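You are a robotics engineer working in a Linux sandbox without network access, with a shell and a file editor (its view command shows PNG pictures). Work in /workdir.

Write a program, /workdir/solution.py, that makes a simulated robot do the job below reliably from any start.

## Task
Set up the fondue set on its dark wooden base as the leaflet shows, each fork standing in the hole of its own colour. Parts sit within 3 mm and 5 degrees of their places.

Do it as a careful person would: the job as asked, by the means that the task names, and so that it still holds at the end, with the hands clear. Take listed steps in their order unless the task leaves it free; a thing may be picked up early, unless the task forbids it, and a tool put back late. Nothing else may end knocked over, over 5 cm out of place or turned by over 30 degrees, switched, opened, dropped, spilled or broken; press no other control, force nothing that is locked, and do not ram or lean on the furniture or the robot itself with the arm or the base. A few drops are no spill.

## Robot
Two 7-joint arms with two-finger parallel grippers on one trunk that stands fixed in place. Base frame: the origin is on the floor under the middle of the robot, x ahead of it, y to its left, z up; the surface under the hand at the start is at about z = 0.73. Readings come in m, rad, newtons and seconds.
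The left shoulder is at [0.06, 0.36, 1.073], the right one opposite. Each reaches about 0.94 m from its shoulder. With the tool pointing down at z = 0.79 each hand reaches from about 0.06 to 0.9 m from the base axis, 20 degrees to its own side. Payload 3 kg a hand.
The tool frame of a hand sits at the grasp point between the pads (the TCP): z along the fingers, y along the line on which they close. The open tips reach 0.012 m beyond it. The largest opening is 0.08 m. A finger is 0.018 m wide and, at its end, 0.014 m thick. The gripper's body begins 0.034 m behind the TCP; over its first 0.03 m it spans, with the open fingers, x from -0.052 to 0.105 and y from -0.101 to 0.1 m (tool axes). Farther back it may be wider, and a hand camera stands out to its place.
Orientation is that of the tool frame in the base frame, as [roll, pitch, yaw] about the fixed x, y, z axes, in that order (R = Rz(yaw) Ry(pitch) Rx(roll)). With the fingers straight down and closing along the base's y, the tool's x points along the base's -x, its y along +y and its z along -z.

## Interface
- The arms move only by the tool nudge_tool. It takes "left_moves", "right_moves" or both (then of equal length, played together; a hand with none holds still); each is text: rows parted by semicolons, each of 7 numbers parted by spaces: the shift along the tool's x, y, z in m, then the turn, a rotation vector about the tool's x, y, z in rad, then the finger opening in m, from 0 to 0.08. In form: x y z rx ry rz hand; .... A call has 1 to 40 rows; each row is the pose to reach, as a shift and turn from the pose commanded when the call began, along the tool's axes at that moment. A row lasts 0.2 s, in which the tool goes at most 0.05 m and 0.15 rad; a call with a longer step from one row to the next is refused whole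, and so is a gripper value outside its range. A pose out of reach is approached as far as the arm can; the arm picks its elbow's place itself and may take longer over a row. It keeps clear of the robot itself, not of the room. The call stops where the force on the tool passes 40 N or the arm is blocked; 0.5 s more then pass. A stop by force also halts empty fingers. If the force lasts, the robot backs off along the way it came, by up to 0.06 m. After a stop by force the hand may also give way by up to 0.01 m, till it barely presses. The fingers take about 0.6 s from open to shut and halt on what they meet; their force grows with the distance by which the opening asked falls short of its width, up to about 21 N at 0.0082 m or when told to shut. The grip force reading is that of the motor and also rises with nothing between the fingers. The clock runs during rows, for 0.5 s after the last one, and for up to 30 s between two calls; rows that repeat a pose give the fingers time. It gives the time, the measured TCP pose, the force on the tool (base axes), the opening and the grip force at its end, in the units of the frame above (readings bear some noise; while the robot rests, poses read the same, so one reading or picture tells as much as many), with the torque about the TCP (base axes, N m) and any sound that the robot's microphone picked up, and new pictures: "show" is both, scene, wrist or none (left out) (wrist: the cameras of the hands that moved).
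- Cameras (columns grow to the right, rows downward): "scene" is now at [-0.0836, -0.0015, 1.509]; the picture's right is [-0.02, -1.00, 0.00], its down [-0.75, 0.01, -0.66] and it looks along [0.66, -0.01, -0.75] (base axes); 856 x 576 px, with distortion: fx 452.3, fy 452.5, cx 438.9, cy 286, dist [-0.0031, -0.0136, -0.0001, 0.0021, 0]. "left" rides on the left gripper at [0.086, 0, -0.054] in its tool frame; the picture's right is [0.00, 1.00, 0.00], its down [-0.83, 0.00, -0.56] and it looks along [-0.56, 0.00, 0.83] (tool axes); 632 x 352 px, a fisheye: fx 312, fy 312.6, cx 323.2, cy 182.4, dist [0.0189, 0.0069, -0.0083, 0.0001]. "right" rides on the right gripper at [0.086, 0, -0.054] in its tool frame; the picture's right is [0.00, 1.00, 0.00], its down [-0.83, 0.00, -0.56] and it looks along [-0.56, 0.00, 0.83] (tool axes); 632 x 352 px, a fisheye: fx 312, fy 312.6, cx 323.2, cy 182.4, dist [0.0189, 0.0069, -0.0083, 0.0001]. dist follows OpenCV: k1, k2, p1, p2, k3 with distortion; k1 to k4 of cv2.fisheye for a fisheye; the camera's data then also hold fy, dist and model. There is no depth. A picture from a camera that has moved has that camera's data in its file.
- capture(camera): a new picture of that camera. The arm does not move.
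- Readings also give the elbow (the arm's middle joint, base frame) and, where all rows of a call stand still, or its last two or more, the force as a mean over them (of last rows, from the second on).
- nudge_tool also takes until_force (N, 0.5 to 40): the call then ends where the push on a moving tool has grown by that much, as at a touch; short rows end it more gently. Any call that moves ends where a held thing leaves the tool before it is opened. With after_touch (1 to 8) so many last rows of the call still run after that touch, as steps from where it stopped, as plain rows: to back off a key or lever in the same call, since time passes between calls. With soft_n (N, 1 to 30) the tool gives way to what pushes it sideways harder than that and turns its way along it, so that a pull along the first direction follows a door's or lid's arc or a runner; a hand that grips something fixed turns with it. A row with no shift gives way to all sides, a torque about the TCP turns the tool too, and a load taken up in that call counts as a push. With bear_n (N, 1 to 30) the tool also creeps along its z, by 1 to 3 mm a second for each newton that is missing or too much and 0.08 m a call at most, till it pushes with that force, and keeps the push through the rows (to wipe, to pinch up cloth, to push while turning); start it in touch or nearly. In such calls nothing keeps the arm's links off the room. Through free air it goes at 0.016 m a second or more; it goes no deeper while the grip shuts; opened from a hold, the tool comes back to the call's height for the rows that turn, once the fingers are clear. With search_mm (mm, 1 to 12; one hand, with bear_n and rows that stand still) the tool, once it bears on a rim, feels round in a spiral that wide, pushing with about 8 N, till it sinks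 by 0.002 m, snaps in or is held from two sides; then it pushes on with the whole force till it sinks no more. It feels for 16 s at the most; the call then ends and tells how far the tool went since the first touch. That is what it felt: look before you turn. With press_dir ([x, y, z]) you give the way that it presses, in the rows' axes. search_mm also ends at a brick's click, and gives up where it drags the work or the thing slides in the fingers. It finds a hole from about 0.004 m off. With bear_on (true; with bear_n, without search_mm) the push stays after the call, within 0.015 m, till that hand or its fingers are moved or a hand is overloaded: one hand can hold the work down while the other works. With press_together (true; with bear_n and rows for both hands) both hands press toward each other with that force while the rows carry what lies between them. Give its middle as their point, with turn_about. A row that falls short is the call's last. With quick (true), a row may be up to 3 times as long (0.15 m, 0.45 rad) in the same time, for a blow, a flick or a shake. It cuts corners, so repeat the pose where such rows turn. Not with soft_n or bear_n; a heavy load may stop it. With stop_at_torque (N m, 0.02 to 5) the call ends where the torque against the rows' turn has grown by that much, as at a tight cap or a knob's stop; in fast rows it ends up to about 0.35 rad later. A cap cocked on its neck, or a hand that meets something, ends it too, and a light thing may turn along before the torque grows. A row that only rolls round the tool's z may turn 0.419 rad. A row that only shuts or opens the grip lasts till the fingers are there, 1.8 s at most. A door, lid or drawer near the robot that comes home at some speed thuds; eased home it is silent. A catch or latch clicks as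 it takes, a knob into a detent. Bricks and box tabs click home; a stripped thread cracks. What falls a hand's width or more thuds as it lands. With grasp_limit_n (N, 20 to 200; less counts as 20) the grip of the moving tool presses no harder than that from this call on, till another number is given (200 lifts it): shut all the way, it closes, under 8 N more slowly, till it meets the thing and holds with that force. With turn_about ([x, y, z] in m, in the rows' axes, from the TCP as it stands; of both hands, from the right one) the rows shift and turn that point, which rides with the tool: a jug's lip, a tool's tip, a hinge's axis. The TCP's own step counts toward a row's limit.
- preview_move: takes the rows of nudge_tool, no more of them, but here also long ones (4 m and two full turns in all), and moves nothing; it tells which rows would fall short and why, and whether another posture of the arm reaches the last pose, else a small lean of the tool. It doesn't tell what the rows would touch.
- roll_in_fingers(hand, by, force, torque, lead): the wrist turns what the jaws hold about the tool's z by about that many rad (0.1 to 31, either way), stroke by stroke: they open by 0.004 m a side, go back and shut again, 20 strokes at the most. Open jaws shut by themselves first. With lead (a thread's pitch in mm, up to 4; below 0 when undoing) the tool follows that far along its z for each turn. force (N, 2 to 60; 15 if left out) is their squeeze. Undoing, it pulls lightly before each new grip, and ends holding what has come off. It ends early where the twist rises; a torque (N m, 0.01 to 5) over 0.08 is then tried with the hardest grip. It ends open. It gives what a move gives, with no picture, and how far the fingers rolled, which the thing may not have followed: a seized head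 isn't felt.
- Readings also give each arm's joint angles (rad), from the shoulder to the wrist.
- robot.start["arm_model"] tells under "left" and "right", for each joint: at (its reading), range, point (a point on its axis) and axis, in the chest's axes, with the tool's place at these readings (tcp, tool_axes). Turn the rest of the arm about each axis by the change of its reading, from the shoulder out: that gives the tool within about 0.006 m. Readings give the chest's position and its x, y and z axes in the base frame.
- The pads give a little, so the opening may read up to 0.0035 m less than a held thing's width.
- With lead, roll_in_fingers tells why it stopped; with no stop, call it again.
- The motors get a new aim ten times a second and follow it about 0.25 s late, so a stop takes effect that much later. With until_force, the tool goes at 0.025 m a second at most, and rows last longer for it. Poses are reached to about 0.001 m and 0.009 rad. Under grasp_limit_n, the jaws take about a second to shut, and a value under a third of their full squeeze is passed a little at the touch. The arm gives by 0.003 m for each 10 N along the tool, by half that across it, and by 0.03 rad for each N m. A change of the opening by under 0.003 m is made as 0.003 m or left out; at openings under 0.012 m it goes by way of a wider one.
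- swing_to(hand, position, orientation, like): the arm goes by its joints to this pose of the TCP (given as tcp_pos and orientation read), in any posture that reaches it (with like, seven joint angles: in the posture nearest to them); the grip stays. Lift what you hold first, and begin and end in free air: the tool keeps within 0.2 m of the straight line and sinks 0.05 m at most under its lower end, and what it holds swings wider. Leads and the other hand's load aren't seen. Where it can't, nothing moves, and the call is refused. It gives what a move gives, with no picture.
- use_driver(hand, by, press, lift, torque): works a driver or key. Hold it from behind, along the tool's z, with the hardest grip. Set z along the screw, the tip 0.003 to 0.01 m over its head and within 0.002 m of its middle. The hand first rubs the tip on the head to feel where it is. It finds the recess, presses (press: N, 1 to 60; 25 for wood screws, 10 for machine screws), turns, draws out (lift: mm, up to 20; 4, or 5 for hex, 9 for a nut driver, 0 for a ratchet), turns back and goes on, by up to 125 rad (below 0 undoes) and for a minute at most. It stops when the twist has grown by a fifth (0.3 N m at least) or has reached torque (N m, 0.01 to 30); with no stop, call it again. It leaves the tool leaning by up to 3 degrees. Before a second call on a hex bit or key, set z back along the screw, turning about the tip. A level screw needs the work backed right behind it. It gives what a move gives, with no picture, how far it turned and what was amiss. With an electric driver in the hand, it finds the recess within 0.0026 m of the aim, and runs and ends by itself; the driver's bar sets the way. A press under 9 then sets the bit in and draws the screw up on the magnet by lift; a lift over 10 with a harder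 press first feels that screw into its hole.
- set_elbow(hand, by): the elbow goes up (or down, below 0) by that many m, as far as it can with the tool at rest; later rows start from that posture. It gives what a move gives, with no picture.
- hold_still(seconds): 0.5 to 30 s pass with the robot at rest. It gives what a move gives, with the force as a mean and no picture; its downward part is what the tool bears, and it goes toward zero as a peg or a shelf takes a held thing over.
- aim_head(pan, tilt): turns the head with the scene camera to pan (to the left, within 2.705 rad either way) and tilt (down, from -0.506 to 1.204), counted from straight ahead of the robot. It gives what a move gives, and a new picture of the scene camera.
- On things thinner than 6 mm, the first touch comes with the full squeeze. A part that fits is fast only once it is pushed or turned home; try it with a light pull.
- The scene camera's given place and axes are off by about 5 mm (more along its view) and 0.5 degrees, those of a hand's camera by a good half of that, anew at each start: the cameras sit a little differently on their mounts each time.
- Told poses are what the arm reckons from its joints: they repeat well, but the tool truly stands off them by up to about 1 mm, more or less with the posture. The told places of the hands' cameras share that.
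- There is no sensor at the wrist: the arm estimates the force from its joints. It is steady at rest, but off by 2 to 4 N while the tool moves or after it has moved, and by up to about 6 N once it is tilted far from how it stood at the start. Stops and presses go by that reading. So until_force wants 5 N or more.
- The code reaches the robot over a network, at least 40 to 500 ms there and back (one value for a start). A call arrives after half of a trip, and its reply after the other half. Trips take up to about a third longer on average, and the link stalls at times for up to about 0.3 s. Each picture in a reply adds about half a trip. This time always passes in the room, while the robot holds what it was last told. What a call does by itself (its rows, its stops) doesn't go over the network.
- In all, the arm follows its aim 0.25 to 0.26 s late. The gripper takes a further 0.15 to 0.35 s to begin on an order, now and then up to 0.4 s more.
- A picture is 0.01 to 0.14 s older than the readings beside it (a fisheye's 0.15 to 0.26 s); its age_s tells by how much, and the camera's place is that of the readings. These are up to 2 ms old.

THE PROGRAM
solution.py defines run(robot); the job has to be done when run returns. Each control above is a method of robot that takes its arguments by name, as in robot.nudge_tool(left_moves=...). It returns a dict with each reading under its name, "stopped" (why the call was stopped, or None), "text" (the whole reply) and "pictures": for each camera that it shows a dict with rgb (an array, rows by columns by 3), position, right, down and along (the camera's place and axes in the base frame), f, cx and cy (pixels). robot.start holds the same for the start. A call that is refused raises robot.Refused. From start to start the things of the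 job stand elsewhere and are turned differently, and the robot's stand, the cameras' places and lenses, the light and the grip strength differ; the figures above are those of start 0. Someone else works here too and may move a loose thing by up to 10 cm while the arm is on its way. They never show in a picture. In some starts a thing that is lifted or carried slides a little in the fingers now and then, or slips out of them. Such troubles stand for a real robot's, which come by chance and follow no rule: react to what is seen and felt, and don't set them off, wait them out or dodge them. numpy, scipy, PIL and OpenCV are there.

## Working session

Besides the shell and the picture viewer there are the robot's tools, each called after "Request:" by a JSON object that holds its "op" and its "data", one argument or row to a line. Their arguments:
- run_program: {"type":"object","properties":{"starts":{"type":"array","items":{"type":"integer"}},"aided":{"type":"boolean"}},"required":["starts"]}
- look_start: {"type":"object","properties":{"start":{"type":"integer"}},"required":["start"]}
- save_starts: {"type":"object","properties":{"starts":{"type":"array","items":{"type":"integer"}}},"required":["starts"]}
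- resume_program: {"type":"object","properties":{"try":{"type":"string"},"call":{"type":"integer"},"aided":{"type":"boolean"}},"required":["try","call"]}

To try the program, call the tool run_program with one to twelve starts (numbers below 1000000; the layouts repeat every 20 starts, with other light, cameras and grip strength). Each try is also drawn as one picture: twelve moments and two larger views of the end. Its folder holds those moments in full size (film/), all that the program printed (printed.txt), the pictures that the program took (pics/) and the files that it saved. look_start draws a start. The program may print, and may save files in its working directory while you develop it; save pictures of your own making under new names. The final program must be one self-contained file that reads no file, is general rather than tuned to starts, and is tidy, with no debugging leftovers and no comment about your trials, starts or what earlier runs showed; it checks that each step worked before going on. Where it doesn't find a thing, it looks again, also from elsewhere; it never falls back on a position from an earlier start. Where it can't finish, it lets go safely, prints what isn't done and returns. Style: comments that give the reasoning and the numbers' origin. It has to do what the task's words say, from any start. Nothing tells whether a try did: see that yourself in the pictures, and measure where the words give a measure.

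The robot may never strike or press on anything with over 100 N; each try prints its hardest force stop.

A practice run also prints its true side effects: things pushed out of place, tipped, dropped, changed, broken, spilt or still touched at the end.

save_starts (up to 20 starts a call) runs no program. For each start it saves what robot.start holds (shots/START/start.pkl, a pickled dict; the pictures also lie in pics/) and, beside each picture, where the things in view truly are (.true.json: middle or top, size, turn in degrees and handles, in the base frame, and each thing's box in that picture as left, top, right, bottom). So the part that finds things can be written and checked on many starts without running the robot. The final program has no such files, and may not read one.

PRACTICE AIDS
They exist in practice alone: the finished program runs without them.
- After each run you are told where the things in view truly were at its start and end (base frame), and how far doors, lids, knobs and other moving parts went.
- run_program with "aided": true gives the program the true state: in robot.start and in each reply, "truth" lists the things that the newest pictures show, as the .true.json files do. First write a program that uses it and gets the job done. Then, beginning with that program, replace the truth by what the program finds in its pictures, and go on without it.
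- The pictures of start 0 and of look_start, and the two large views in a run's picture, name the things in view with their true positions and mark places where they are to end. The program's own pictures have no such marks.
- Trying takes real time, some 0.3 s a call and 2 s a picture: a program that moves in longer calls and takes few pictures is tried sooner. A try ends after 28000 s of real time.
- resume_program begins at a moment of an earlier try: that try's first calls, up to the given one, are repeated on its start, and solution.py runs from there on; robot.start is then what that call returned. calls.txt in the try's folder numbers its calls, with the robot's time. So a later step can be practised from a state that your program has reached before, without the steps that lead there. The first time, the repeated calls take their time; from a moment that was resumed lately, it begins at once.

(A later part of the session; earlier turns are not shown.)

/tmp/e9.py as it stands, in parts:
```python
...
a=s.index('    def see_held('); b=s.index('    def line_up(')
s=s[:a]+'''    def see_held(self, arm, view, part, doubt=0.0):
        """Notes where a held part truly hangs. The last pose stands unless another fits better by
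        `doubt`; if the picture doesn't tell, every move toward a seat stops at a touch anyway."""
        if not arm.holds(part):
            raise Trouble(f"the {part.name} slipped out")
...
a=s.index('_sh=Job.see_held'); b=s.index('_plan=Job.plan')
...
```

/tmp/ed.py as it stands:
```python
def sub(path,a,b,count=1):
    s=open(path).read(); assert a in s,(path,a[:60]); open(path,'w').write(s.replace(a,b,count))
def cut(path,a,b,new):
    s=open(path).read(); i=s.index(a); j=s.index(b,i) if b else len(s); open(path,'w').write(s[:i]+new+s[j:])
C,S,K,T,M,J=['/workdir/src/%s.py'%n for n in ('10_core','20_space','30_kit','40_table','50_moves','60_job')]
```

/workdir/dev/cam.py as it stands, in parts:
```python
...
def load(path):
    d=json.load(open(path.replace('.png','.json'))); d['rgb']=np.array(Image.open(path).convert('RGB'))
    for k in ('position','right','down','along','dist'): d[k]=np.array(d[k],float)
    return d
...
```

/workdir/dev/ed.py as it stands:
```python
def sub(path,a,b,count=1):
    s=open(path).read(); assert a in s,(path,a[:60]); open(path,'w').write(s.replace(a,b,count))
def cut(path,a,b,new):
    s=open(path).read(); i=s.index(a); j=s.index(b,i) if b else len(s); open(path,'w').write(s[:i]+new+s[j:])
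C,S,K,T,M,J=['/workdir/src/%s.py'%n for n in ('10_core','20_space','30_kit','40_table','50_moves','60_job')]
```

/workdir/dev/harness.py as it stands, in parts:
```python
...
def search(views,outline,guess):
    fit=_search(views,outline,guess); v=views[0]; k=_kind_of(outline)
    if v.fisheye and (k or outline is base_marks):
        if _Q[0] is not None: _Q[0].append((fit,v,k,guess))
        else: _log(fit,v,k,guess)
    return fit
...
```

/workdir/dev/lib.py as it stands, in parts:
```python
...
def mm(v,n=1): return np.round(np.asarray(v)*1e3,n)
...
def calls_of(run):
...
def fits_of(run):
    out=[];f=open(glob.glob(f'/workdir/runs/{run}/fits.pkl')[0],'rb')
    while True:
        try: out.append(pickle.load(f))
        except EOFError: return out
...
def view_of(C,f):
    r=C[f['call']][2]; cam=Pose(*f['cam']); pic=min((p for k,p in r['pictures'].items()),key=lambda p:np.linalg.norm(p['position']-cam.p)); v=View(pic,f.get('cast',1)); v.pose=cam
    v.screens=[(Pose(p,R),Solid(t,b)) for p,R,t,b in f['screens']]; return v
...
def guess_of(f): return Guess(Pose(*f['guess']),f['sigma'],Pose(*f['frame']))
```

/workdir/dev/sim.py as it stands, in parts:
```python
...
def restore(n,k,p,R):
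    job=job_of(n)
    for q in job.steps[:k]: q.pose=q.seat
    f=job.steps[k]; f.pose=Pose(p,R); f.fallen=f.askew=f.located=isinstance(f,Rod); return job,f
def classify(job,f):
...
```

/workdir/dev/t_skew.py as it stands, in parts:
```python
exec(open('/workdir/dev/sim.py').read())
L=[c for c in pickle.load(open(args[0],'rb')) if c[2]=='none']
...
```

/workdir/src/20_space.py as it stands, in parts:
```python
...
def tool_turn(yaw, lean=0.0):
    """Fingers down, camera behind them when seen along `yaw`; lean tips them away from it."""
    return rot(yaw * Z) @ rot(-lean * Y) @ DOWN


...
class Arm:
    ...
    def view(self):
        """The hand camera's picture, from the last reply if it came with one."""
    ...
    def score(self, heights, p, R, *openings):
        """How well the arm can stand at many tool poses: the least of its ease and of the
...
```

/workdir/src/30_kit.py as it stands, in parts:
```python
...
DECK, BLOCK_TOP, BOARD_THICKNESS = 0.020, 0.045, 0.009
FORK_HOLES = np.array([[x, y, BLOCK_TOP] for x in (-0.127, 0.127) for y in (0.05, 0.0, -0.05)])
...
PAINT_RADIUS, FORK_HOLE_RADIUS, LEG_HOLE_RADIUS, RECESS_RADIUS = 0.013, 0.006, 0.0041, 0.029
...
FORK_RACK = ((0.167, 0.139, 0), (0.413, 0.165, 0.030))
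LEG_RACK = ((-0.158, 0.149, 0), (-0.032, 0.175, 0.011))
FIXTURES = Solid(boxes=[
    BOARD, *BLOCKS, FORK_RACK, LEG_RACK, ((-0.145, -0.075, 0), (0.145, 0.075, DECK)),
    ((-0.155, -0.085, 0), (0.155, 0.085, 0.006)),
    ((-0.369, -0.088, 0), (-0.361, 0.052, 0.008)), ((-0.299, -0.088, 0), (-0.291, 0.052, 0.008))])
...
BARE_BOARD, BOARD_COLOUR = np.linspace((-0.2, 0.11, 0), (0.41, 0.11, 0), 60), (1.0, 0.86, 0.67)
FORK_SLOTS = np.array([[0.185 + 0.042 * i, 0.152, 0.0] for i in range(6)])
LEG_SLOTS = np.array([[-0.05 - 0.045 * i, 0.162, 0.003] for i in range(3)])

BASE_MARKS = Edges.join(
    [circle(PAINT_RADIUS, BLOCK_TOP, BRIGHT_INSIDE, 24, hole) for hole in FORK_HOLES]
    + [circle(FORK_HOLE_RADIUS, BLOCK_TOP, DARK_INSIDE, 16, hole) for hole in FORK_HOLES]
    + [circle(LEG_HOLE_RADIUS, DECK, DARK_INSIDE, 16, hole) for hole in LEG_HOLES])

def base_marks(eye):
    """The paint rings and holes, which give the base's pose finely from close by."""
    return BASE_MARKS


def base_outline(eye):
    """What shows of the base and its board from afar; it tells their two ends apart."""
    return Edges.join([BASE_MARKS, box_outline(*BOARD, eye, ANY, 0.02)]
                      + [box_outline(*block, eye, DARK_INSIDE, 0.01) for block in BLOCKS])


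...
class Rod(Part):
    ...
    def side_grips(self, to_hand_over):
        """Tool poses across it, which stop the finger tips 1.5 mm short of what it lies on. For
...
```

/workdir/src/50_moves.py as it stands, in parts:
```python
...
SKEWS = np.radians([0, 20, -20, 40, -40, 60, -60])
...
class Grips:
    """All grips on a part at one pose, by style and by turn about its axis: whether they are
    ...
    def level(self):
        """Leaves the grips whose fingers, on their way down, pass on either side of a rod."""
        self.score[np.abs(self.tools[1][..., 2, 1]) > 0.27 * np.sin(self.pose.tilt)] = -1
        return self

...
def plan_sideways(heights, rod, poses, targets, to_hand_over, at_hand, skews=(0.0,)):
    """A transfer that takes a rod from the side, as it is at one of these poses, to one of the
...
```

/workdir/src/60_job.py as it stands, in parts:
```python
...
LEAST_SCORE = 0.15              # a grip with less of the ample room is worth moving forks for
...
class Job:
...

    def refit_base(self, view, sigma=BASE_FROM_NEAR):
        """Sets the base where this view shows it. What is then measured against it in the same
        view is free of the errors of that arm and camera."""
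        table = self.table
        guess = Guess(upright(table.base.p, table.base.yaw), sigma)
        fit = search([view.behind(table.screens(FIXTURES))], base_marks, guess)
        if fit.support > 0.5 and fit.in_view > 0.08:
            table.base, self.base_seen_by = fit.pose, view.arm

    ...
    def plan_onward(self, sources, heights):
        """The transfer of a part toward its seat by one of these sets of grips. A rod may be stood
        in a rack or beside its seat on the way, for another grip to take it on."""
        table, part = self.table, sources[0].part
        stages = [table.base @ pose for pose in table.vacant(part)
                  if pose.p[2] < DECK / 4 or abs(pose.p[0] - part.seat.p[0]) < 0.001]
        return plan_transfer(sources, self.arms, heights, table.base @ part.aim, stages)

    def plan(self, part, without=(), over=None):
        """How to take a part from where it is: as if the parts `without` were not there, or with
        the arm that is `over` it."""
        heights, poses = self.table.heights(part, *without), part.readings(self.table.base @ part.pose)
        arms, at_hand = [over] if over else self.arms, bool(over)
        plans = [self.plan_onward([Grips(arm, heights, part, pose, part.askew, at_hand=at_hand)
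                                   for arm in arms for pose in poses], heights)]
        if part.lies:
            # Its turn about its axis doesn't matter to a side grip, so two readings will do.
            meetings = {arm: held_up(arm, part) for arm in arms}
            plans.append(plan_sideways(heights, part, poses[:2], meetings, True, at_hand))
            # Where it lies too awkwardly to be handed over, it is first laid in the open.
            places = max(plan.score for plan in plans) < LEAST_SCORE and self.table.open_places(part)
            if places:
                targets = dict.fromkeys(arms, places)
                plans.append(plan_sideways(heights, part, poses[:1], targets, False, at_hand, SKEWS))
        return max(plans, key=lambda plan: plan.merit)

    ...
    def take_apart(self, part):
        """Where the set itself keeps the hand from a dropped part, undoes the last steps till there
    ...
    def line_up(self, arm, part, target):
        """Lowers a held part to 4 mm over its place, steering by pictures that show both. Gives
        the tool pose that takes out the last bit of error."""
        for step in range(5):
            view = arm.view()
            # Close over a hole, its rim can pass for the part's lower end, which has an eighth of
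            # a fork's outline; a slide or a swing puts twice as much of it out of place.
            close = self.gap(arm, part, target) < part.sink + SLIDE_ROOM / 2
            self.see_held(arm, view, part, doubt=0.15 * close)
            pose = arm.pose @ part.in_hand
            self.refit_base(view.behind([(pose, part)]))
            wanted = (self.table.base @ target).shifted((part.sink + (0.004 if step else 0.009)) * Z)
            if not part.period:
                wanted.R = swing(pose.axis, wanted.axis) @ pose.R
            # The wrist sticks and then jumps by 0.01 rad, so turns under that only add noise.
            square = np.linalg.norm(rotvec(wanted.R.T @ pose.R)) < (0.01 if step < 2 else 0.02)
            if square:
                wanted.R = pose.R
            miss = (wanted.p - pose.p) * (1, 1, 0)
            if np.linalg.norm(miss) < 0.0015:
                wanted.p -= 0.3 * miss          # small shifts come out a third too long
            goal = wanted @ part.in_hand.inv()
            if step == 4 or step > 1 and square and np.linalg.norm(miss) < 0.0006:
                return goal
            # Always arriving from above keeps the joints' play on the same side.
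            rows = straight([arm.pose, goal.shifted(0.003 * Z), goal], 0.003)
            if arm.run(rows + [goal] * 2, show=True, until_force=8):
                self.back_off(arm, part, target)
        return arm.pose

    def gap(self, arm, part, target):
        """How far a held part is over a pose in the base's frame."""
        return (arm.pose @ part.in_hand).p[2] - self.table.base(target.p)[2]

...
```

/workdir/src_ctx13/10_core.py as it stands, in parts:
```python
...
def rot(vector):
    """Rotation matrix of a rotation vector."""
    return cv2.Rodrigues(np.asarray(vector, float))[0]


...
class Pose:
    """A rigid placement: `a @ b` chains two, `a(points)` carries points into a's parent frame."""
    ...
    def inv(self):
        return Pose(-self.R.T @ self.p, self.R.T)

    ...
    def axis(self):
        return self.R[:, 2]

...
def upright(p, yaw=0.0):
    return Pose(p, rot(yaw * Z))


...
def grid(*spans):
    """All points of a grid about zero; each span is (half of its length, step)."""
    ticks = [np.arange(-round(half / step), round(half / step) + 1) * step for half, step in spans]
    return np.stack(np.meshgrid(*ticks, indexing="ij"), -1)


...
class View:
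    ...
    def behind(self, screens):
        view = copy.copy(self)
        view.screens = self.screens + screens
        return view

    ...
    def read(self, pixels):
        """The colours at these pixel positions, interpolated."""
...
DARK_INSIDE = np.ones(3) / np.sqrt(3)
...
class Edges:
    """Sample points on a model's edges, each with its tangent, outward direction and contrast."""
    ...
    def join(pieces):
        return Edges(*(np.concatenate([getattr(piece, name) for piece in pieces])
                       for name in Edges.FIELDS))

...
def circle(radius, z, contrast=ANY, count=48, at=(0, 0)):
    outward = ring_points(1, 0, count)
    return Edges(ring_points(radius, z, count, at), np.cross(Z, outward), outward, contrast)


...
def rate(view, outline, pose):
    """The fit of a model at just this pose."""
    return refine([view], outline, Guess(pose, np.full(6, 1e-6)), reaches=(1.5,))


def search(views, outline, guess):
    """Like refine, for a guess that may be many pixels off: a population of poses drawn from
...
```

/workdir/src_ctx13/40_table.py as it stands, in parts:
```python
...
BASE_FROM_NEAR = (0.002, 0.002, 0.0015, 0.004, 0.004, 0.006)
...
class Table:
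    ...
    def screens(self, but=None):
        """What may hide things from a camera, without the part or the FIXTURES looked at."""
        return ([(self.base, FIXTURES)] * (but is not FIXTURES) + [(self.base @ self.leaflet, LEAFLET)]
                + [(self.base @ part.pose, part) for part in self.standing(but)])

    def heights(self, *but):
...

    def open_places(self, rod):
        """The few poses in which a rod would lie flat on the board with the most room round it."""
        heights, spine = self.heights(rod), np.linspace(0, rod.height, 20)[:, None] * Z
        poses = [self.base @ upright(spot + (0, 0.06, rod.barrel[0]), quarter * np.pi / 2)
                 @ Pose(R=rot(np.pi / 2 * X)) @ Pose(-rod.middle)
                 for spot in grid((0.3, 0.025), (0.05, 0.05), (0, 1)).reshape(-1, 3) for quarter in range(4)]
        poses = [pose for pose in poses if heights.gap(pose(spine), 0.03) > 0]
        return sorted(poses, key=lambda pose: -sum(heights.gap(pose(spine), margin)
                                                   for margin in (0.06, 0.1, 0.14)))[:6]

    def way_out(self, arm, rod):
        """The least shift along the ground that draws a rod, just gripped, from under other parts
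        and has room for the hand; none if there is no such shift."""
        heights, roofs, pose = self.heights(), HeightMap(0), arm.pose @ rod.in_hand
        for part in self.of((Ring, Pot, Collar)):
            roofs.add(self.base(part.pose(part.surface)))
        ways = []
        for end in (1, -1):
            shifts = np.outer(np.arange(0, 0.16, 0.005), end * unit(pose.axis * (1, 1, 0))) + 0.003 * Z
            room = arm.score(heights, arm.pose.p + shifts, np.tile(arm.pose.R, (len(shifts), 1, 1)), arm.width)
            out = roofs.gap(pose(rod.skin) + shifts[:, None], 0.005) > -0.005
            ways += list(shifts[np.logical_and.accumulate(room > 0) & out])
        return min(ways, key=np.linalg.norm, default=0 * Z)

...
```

```bash
cd /workdir; cat > /tmp/e3.py <<'EOF'
exec(open('/workdir/dev/ed.py').read())
sub(K,"[[0.185 + 0.042 * i, 0.152, 0.0]","[[0.1853 + 0.042 * i, 0.1521, 0.0]")
sub(K,"0.162, 0.003]","0.1626, 0.003]")
sub(K,'''

def base_marks(eye):
    """The paint rings and holes, which give the base's pose finely from close by."""
    return BASE_MARKS
''','''RACK_MARKS = Edges.join([circle(0.0056, FORK_RACK[1][2], DARK_INSIDE, 16, slot) for slot in FORK_SLOTS]
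                        + [circle(LEG_HOLE_RADIUS, LEG_RACK[1][2], DARK_INSIDE, 16, slot) for slot in LEG_SLOTS])


def base_marks(eye):
    """The paint rings and holes, which give the base's pose finely from close by."""
    return BASE_MARKS


def all_marks(eye):
    """With the racks' holes as well, for work at the racks."""
    return Edges.join([BASE_MARKS, RACK_MARKS])
''')
EOF
python /tmp/e3.py; grep -n "^def circle" -A8 src/10_core.py; cat > dev/t_rack2.py <<'EOF'
exec(open('/workdir/dev/lib.py').read())
for run in sys.argv[1:]:
    C=calls_of(run); D=[]
    for f in fits_of(run):
        if f['name']!='base' or f['sigma'][0]>.003: continue
        v=view_of(C,f); a,b=(search([v],m,guess_of(f)) for m in (base_marks,all_marks)); r=rate(v,lambda e:RACK_MARKS,b.pose)
        loc=a.pose.inv()(v.pose(.25*Z)); d=np.linalg.norm((a.pose(FORK_HOLES)-b.pose(FORK_HOLES))[:,:2],axis=1).max()
        if loc[0]>.2: print(f['call'],'at rack: sup %.2f/%.2f view %.2f/%.2f rack %.2f %.2f'%(a.support,b.support,a.in_view,b.in_view,r.support,r.in_view),mm(a.pose(FORK_SLOTS[3])),mm(b.pose(FORK_SLOTS[3])),mm(b.pose.p))
        else: D.append((d*1e3,a.support-b.support,b.support))
    print(run,np.round(np.percentile(D,[0,50,90,100],axis=0),2).T)
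EOF
python dev/t_rack2.py 027_start242 027_start239 027_start243
```

```text
274:def circle(radius, z, contrast=ANY, count=48, at=(0, 0)):
275-    outward = ring_points(1, 0, count)
276-    return Edges(ring_points(radius, z, count, at), np.cross(Z, outward), outward, contrast)
277-
278-
279-def line(a, b, outward, contrast=ANY, count=12):
280-    a, b = np.array(a, float), np.array(b, float)
281-    return Edges(np.linspace(a, b, count), unit(b - a), outward, contrast)
282-
139 at rack: sup 0.93/0.92 view 0.56/0.59 rack 0.93 0.67 [574.4 158.4 739.1] [574.  158.7 739.3] [ 724.7 -153.2  740. ]
140 at rack: sup 0.94/0.94 view 0.48/0.50 rack 0.95 0.54 [574.  158.5 739.2] [573.6 158.8 739.2] [ 724.1 -153.3  740.1]
141 at rack: sup 0.95/0.94 view 0.46/0.48 rack 0.95 0.51 [573.7 158.8 739.3] [573.6 158.9 739. ] [ 724.1 -153.1  739.9]
142 at rack: sup 0.94/0.94 view 0.46/0.46 rack 0.94 0.49 [573.5 159.1 739.4] [573.7 158.9 739. ] [ 724.1 -153.3  739.8]
144 at rack: sup 0.92/0.92 view 0.56/0.56 rack 0.94 0.56 [573.1 158.9 739.6] [573.1 158.6 739.4] [ 723.9 -153.3  739.9]
145 at rack: sup 0.93/0.93 view 0.47/0.47 rack 0.93 0.49 [573.6 159.1 740.1] [573.8 159.  739.8] [ 724.3 -153.1  740.5]
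146 at rack: sup 0.94/0.93 view 0.44/0.46 rack 0.93 0.50 [573.3 159.3 740. ] [573.5 159.3 739.7] [ 724.  -152.8  740.4]
257 at rack: sup 0.96/0.95 view 0.44/0.47 rack 0.92 0.55 [574.  158.1 738.6] [573.5 159.  739.1] [ 724.1 -153.1  739.2]
258 at rack: sup 0.98/0.99 view 0.39/0.43 rack 1.00 0.51 [574.  158.1 738.9] [573.8 159.1 739.5] [ 724.1 -153.1  739.4]
259 at rack: sup 0.97/0.96 view 0.40/0.44 rack 0.96 0.51 [573.8 157.8 738.9] [573.6 159.  739.4] [ 724.  -153.1  739.4]
261 at rack: sup 0.98/0.99 view 0.38/0.43 rack 1.00 0.53 [574.  157.7 738.9] [573.8 158.8 739.1] [ 724.3 -153.3  739.2]
262 at rack: sup 0.99/0.98 view 0.37/0.42 rack 0.99 0.53 [574.4 158.  738.7] [573.9 159.1 739.3] [ 724.4 -152.9  739.3]
263 at rack: sup 0.98/0.98 view 0.38/0.42 rack 0.99 0.50 [574.3 157.7 738.5] [573.6 159.1 739.3] [ 724.1 -153.   739.3]
276 at rack: sup 0.95/0.94 view 0.44/0.48 rack 0.92 0.56 [574.5 157.5 737.4] [573.7 159.  738.5] [ 724.  -153.1  738.6]
277 at rack: sup 0.98/0.98 view 0.38/0.42 rack 0.99 0.51 [575.1 157.4 737.8] [573.8 159.2 739.1] [ 724.2 -152.9  739. ]
278 at rack: sup 0.95/0.96 view 0.39/0.42 rack 0.97 0.51 [574.9 157.5 737.6] [573.7 159.3 739. ] [ 724.2 -152.8  738.9]
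280 at rack: sup 0.95/0.96 view 0.39/0.44 rack 0.96 0.55 [574.8 157.6 737.7] [574.2 159.  738.7] [ 724.5 -153.1  738.7]
281 at rack: sup 0.94/0.96 view 0.38/0.42 rack 0.97 0.51 [574.9 157.3 737.7] [573.7 159.1 739.2] [ 724.3 -153.   739. ]
282 at rack: sup 1.00/0.98 view 0.38/0.42 rack 0.96 0.51 [574.8 157.2 737.7] [573.7 159.  739. ] [ 724.1 -153.   739. ]
027_start242 [[ 0.    0.18  0.54  0.9 ]
 [-0.09  0.    0.03  0.07]
 [ 0.81  0.96  0.99  1.  ]]
108 at rack: sup 0.98/0.80 view 0.28/0.28 rack 0.39 0.26 [526.1 212.  739.5] [526.3 212.  739.4] [ 676.8 -100.   739.7]
109 at rack: sup 0.97/0.71 view 0.22/0.23 rack 0.36 0.26 [526.  212.  739.7] [525.4 211.8 739.9] [676.8 -99.9 739.8]
110 at rack: sup 0.80/0.63 view 0.19/0.22 rack 0.31 0.26 [525.9 211.9 739.3] [526.  211.9 739.2] [ 676.7 -100.1  739.9]
111 at rack: sup 0.86/0.66 view 0.19/0.22 rack 0.35 0.26 [526.  211.9 739.5] [525.9 212.  739.5] [ 676.7 -100.   740. ]
145 at rack: sup 0.96/0.95 view 0.90/0.72 rack 0.94 0.35 [525.3 210.4 739.5] [526.4 210.1 738.2] [ 676.5 -102.1  739.9]
146 at rack: sup 0.97/0.96 view 0.86/0.68 rack 0.91 0.30 [525.3 210.4 739.7] [526.  210.2 738.8] [ 676.2 -102.1  740.3]
147 at rack: sup 0.98/0.97 view 0.85/0.68 rack 0.94 0.32 [525.5 210.4 739.6] [526.4 210.1 738.5] [ 676.5 -102.1  740.2]
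151 at rack: sup 0.96/0.94 view 0.92/0.72 rack 0.86 0.32 [525.4 210.2 739.7] [526.3 209.9 738.5] [ 676.4 -102.3  740.1]
027_start239 [[ 0.    0.    0.65  1.29]
 [-0.12  0.    0.04  0.11]
 [ 0.67  0.92  0.98  1.  ]]
027_start243 [[ 0.    0.    0.26  0.73]
 [-0.03  0.    0.02  0.04]
 [ 0.84  0.96  0.99  1.  ]]
```

```bash
cd /workdir; cat > /tmp/e4.py <<'EOF'
exec(open('/workdir/dev/ed.py').read())
sub(K,'''def base_outline(eye):''','''def at_racks(pose):
    return pose.p[1] > FORK_RACK[0][1]


def base_outline(eye):''')
sub(J,"def refit_base(self, view, sigma=BASE_FROM_NEAR):","def refit_base(self, view, sigma=BASE_FROM_NEAR, marks=base_marks):")
sub(J,"fit = search([view.behind(table.screens(FIXTURES))], base_marks, guess)\n        if fit.support > 0.5 and","fit = search([view.behind(table.screens(FIXTURES))], marks, guess)\n        if fit.support > 0.5 and")
sub(J,"self.refit_base(view.behind([(pose, part)]))","self.refit_base(view.behind([(pose, part)]), marks=all_marks if at_racks(target) else base_marks)")
sub(J,"if pose.p[2] < DECK / 4 or abs(","if at_racks(pose) or abs(")
sub('/workdir/dev/harness.py',"outline is base_marks","outline in (base_marks,all_marks)")
sub('/workdir/dev/sim.py',"f.fallen=f.askew=f.located=isinstance(f,Rod); return job,f","f.fallen=f.askew=f.located=isinstance(f,Rod); f.dropped_at=f.pose; return job,f")
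EOF
python /tmp/e4.py; cat > dev/t_undo.py <<'EOF'
exec(open('/workdir/dev/sim.py').read())
L=[c for c in pickle.load(open(args[0],'rb')) if c[2]=='none']
for i,(n,k,kind,p,R) in enumerate(L):
    job,f=restore(n,k,p,R); T=job.table; out=[]; t0=time.time(); pl=job.plan(f); out.append('plain %.2f o%.0f'%(pl.score,pl.opening*1e3)); t1=time.time()
    def stand(q,place):
        seat,q.seat=q.seat,place; pl=job.plan(q); out.append('%s:%.2f'%(q.name[:2],pl.score)); q.pose=place; q.seat=seat
    job.stand=stand
    if pl.score<=0: job.take_apart(f)
    print(i,n,k,' '.join(out),'%.0f %.0fs'%(t1-t0,time.time()-t1),flush=True)
EOF
export OMP_NUM_THREADS=1 OPENBLAS_NUM_THREADS=1; (timeout 570 python dev/t_undo.py dev/fall_fork_1.pkl > /tmp/o1 2>&1 & timeout 570 python dev/t_undo.py dev/fall_leg_2.pkl > /tmp/o2 2>&1; wait); cat /tmp/o1; echo; cat /tmp/o2
```

```text
0 1 8 plain -1.00 o26 6 53s
1 2 13 plain -1.00 o26 fo:1.00 fo:1.00 fo:0.88 fo:0.67 fo:0.67 co:1.00 po:1.00 ri:1.00 le:1.00 fo:0.67 6 43s
2 16 8 plain -1.00 o26 6 6s
3 0 13 plain -1.00 o26 fo:1.00 fo:1.00 fo:0.87 fo:0.67 fo:0.67 co:1.00 po:1.00 ri:1.00 fo:0.31 6 44s
4 0 11 plain -1.00 o26 fo:0.87 fo:0.67 fo:0.67 co:1.00 po:1.00 fo:0.65 7 29s
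5 13 10 plain 0.21 o60 6 0s
6 19 9 plain -1.00 o26 6 6s
7 9 11 plain 0.10 o37 6 0s
8 3 10 plain -1.00 o26 6 6s
9 5 11 plain -1.00 o26 fo:0.87 fo:0.67 fo:0.67 co:1.00 po:1.00 fo:0.33 7 29s
10 5 12 plain -1.00 o26 fo:1.00 fo:1.00 fo:0.67 fo:0.67 co:1.00 po:1.00 fo:0.17 7 35s
11 2 11 plain -1.00 o26 fo:0.88 fo:0.67 fo:0.67 co:1.00 po:0.99 fo:0.40 6 29s
12 7 9 plain -1.00 o26 fo:0.67 fo:0.20 6 15s
13 5 8 plain -1.00 o26 6 6s

0 5 4 plain -5.69 o38 3 3s
1 13 4 plain -6.98 o38 le:1.00 le:1.00 le:0.33 4 6s
2 15 4 plain -4.55 o38 4 4s
3 9 4 plain -5.10 o38 4 4s
4 6 3 plain -7.94 o38 le:1.00 le:0.49 4 2s
5 11 3 plain -1.78 o38 4 4s
6 9 4 plain -6.47 o38 le:1.00 le:0.33 4 2s
7 10 2 plain -6.37 o38 3 3s
8 8 3 plain -9.45 o38 3 3s
9 11 4 plain -3.95 o38 4 3s
10 2 4 plain -8.14 o38 4 3s
11 3 4 plain -6.13 o38 le:1.00 le:1.00 cr:1.00 cu:0.67 le:0.56 3 12s
12 16 4 plain -6.38 o38 le:0.95 le:1.00 cr:1.00 le:0.16 3 8s
13 13 3 plain -5.87 o38 le:1.00 le:0.50 3 2s
14 1 3 plain -3.52 o38 3 3s
15 0 2 plain -11.02 o38 3 3s
16 4 3 plain -1.47 o38 le:1.00 cr:-5.68 le:0.33 3 5s
17 16 3 plain -11.41 o38 le:1.00 cr:1.00 cu:0.72 le:0.55 3 9s
18 1 4 plain -6.01 o38 le:1.00 le:1.00 cr:1.00 le:0.33 3 9s
19 14 2 plain -10.52 o38 3 3s
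20 9 4 plain -6.96 o38 le:1.00 le:1.00 le:0.60 4 6s
```

```bash
cd /workdir; cat > /tmp/d.py <<'EOF'
exec(open('/workdir/dev/sim.py').read())
L=[c for c in pickle.load(open('/workdir/dev/fall_leg_2.pkl','rb')) if c[2]=='none']
for i in (5,14,6):
    n,k,kind,p,R=L[i]; job,f=restore(n,k,p,R); T=job.table; H=T.heights(f); pose=T.base@f.pose; sg=f.side_grips(False); print(len(sg),[mm((T.base.inv()@q).p,0) for q in T.open_places(f)])
    for arm in job.arms:
        print([round(Grips(arm,H,f,pose,side_grips=sg,skew=s).level().score.max(),2) for s in SKEWS],[round(Grips(arm,H,f,q,side_grips=sg).score.max(),2) for q in T.open_places(f)])
EOF
python /tmp/d.py
```

```text
53 [array([-44., 110.,   7.]), array([ 43., 110.,   7.]), array([-93., 110.,   7.]), array([ -6., 110.,   7.]), array([-69., 110.,   7.]), array([ 19., 110.,   7.])]
[np.float64(1.0), np.float64(0.67), np.float64(0.67), np.float64(-0.0), np.float64(-0.1), np.float64(-0.02), np.float64(-0.02)] [np.float64(-0.0), np.float64(-0.0), np.float64(-0.0), np.float64(-0.0), np.float64(-0.0), np.float64(-0.01)]
[np.float64(1.0), np.float64(0.67), np.float64(0.67), np.float64(-0.09), np.float64(-0.06), np.float64(-0.03), np.float64(-0.02)] [np.float64(-0.0), np.float64(-0.03), np.float64(-0.0), np.float64(-0.01), np.float64(-0.0), np.float64(-0.0)]
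53 [array([-44., 110.,   7.]), array([ 43., 110.,   7.]), array([-93., 110.,   7.]), array([ -7., 110.,   7.]), array([-68., 110.,   7.]), array([ 18., 110.,   7.])]
[np.float64(-0.01), np.float64(-0.04), np.float64(-0.05), np.float64(-0.06), np.float64(-0.06), np.float64(-0.04), np.float64(-0.02)] [np.float64(-0.0), np.float64(-0.01), np.float64(-0.03), np.float64(-0.0), np.float64(-0.0), np.float64(-0.01)]
[np.float64(1.0), np.float64(0.67), np.float64(1.0), np.float64(-0.03), np.float64(-0.04), np.float64(-0.08), np.float64(-0.01)] [np.float64(-0.01), np.float64(-0.0), np.float64(-0.0), np.float64(-0.0), np.float64(-0.0), np.float64(-0.0)]
53 [array([-44., 110.,   7.]), array([ 43., 110.,   7.]), array([-144.,  110.,    7.]), array([-57., 110.,   7.]), array([-118.,  110.,    7.]), array([-32., 110.,   7.])]
[np.float64(-0.01), np.float64(0.33), np.float64(0.49), np.float64(0.71), np.float64(0.71), np.float64(0.67), np.float64(0.58)] [np.float64(-0.01), np.float64(-0.0), np.float64(-0.03), np.float64(-0.0), np.float64(-0.0), np.float64(-0.0)]
[np.float64(-0.09), np.float64(0.22), np.float64(0.37), np.float64(0.56), np.float64(0.33), np.float64(0.55), np.float64(0.33)] [np.float64(-0.0), np.float64(-0.01), np.float64(-0.0), np.float64(-0.0), np.float64(-0.0), np.float64(-0.0)]
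```

```bash
cd /workdir; cat > /tmp/e5.py <<'EOF'
exec(open('/workdir/dev/ed.py').read())
cut(T,'    def open_places(self, rod):','    def way_out','''    def open_places(self, arm, rod):
        """The few poses in which a rod would lie flat on the board with the most room for a hand."""
        heights, spine = self.heights(rod), np.linspace(0, rod.height, 20)[:, None] * Z
        poses = [self.base @ upright(spot + (0, 0.06, rod.barrel[0]), quarter * np.pi / 2)
                 @ Pose(R=rot(np.pi / 2 * X)) @ Pose(-rod.middle)
                 for spot in grid((0.3, 0.025), (0.1, 0.05), (0, 1)).reshape(-1, 3) for quarter in range(4)]
        poses = [pose for pose in poses if heights.gap(pose(spine), 0.03) > 0]
        p = np.reshape([pose(rod.barrel_middle) + 0.012 * Z for pose in poses], (-1, 3))
        yaws = [np.arctan2(pose.axis[1], pose.axis[0]) for pose in poses]
        scores = np.max([arm.score(heights, p, np.reshape([tool_turn(yaw + turn) for yaw in yaws], (-1, 3, 3)))
                         for turn in (0, np.pi)], 0)
        scores += [sum(heights.gap(pose(spine), margin) for margin in (0.06, 0.1, 0.14)) for pose in poses]
        return [poses[i] for i in np.argsort(-scores)[:6]]

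''')
sub(J,'''            places = max(plan.score for plan in plans) < LEAST_SCORE and self.table.open_places(part)
            if places:
                targets = dict.fromkeys(arms, places)
                plans.append(plan_sideways(heights, part, poses[:1], targets, False, at_hand, SKEWS))
''','''            if max(plan.score for plan in plans) < LEAST_SCORE:
                places = {arm: self.table.open_places(arm, part) for arm in arms}
                if any(places.values()):
                    plans.append(plan_sideways(heights, part, poses[:1], places, False, at_hand, SKEWS))
''')
EOF
python /tmp/e5.py; sed -i "s/out.append('plain %.2f o%.0f'%(pl.score,pl.opening\*1e3))/out.append('plain %.2f o%.0f %s'%(pl.score,pl.opening*1e3,mm((T.base.inv()@pl.target)(f.middle),0) if pl.score>0 else ''))/" dev/t_undo.py
export OMP_NUM_THREADS=1 OPENBLAS_NUM_THREADS=1; (timeout 570 python dev/t_undo.py dev/fall_fork_1.pkl > /tmp/o1 2>&1 & timeout 570 python dev/t_undo.py dev/fall_leg_2.pkl > /tmp/o2 2>&1; wait); cat /tmp/o1; echo; cat /tmp/o2
```

```text
0 1 8 plain -1.00 o26  7 70s
1 2 13 plain -1.00 o26  fo:1.00 fo:1.00 fo:0.88 fo:0.67 fo:0.67 co:1.00 po:1.00 ri:1.00 le:1.00 fo:0.67 9 54s
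2 16 8 plain -1.00 o26  8 8s
3 0 13 plain -1.00 o26  fo:1.00 fo:1.00 fo:0.87 fo:0.67 fo:0.67 co:1.00 po:1.00 ri:1.00 fo:0.31 9 59s
4 0 11 plain -1.00 o26  fo:0.87 fo:0.67 fo:0.67 co:1.00 po:1.00 fo:0.65 8 36s
5 13 10 plain 0.10 o37 [300. -40.   5.] 8 0s
6 19 9 plain 0.15 o60 [300. -40.   5.] 7 0s
7 9 11 plain 0.10 o37 [300. -40.   5.] 7 0s
8 3 10 plain -1.00 o26  7 7s
9 5 11 plain -1.00 o26  fo:0.87 fo:0.67 fo:0.67 co:1.00 po:1.00 fo:0.33 7 34s
10 5 12 plain -1.00 o26  fo:1.00 fo:1.00 fo:0.67 fo:0.67 co:1.00 po:1.00 fo:0.17 8 44s
11 2 11 plain -1.00 o26  fo:0.88 fo:0.67 fo:0.67 co:1.00 po:0.99 fo:0.40 8 33s
12 7 9 plain -1.00 o26  fo:0.67 fo:0.20 7 15s
13 5 8 plain -1.00 o26  8 7s

0 5 4 plain 0.33 o30 [ 50. 160.   7.] 4 0s
1 13 4 plain -6.98 o38  le:1.00 le:0.33 4 8s
2 15 4 plain -4.55 o38  4 4s
3 9 4 plain -5.10 o38  4 5s
4 6 3 plain -7.94 o38  le:1.00 le:0.49 5 2s
5 11 3 plain 0.67 o30 [ 50. 160.   7.] 4 0s
6 9 4 plain 0.71 o42 [ 50. 160.   7.] 5 0s
7 10 2 plain -6.37 o38  5 5s
8 8 3 plain -9.45 o38  5 5s
9 11 4 plain 0.80 o30 [ 50. 160.   7.] 5 0s
10 2 4 plain 0.14 o30 [-200.  -40.    7.] 5 0s
11 3 4 plain 0.33 o30 [-200.  -40.    7.] 5 0s
12 16 4 plain -6.38 o38  le:0.95 le:1.00 cr:1.00 le:0.16 5 11s
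13 13 3 plain -5.87 o38  le:1.00 le:0.50 4 2s
14 1 3 plain -3.52 o38  4 4s
15 0 2 plain -11.02 o38  4 4s
16 4 3 plain 0.33 o30 [-200.  -40.    7.] 4 0s
17 16 3 plain 0.21 o30 [-200.  -40.    7.] 4 0s
18 1 4 plain 0.37 o30 [-200.  -40.    7.] 4 0s
19 14 2 plain -10.52 o38  4 4s
20 9 4 plain 0.37 o42 [-200.  -40.    7.] 5 0s
```

```bash
cd /workdir && ls && ls runs | tail -20 && wc -l src/*.py && cat dev/opts.py && cat dev/build.sh
```

```text
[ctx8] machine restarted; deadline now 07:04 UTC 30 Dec
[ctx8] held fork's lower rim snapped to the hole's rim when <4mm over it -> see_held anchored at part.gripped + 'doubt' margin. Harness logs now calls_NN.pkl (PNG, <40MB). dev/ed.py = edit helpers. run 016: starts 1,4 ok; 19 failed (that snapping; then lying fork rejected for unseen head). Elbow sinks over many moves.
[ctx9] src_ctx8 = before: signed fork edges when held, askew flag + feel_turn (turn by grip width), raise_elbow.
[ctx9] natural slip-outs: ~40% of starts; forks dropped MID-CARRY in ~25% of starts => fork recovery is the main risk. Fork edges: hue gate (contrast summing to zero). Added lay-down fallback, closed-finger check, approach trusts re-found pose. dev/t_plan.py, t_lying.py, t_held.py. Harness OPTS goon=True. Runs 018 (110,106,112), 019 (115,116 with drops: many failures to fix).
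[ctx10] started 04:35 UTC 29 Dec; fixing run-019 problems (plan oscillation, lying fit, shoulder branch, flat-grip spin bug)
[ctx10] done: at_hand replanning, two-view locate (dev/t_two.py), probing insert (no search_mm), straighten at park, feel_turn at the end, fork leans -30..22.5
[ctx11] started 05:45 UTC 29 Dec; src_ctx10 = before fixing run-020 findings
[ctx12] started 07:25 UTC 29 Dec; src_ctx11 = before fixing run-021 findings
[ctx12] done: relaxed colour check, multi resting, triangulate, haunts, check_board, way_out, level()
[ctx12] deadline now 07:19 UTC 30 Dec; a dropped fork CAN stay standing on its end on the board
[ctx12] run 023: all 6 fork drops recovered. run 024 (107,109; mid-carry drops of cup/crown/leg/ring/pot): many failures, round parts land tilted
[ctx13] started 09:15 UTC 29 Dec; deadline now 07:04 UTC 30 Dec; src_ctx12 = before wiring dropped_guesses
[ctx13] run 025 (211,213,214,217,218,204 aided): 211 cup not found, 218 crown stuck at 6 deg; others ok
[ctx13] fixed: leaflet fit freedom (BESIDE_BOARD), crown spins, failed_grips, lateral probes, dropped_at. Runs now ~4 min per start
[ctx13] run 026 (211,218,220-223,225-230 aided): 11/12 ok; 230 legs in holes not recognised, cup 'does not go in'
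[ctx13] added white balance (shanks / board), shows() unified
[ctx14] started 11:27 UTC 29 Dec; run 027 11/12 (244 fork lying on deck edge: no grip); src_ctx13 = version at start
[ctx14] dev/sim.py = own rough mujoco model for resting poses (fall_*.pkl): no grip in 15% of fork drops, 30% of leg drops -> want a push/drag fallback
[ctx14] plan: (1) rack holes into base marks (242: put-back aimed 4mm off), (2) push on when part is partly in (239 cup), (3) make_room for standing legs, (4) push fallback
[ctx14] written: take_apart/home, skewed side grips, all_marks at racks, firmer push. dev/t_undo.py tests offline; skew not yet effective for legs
__pycache__
dev
pics
runs
shots
solution.py
src
src_ctx10
src_ctx11
src_ctx12
src_ctx13
src_ctx5
src_ctx6
src_ctx8
src_ctx9
start0
tools_truth.py
026_start222
026_start223
026_start225
026_start226
026_start227
026_start228
026_start229
026_start230
027_start230
027_start232
027_start235
027_start236
027_start239
027_start240
027_start241
027_start242
027_start243
027_start244
027_start245
027_start246
   482 src/10_core.py
   307 src/20_space.py
   436 src/30_kit.py
   388 src/40_table.py
   240 src/50_moves.py
   606 src/60_job.py
  2459 total

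OPTS={}
#!/bin/bash
# build.sh [final] : concatenates src (+ harness unless final) into solution.py
cd /workdir; cat src/*.py > solution.py; [ "$1" = final ] || cat dev/opts.py dev/harness.py >> solution.py
python -m py_compile solution.py && wc -l solution.py
```

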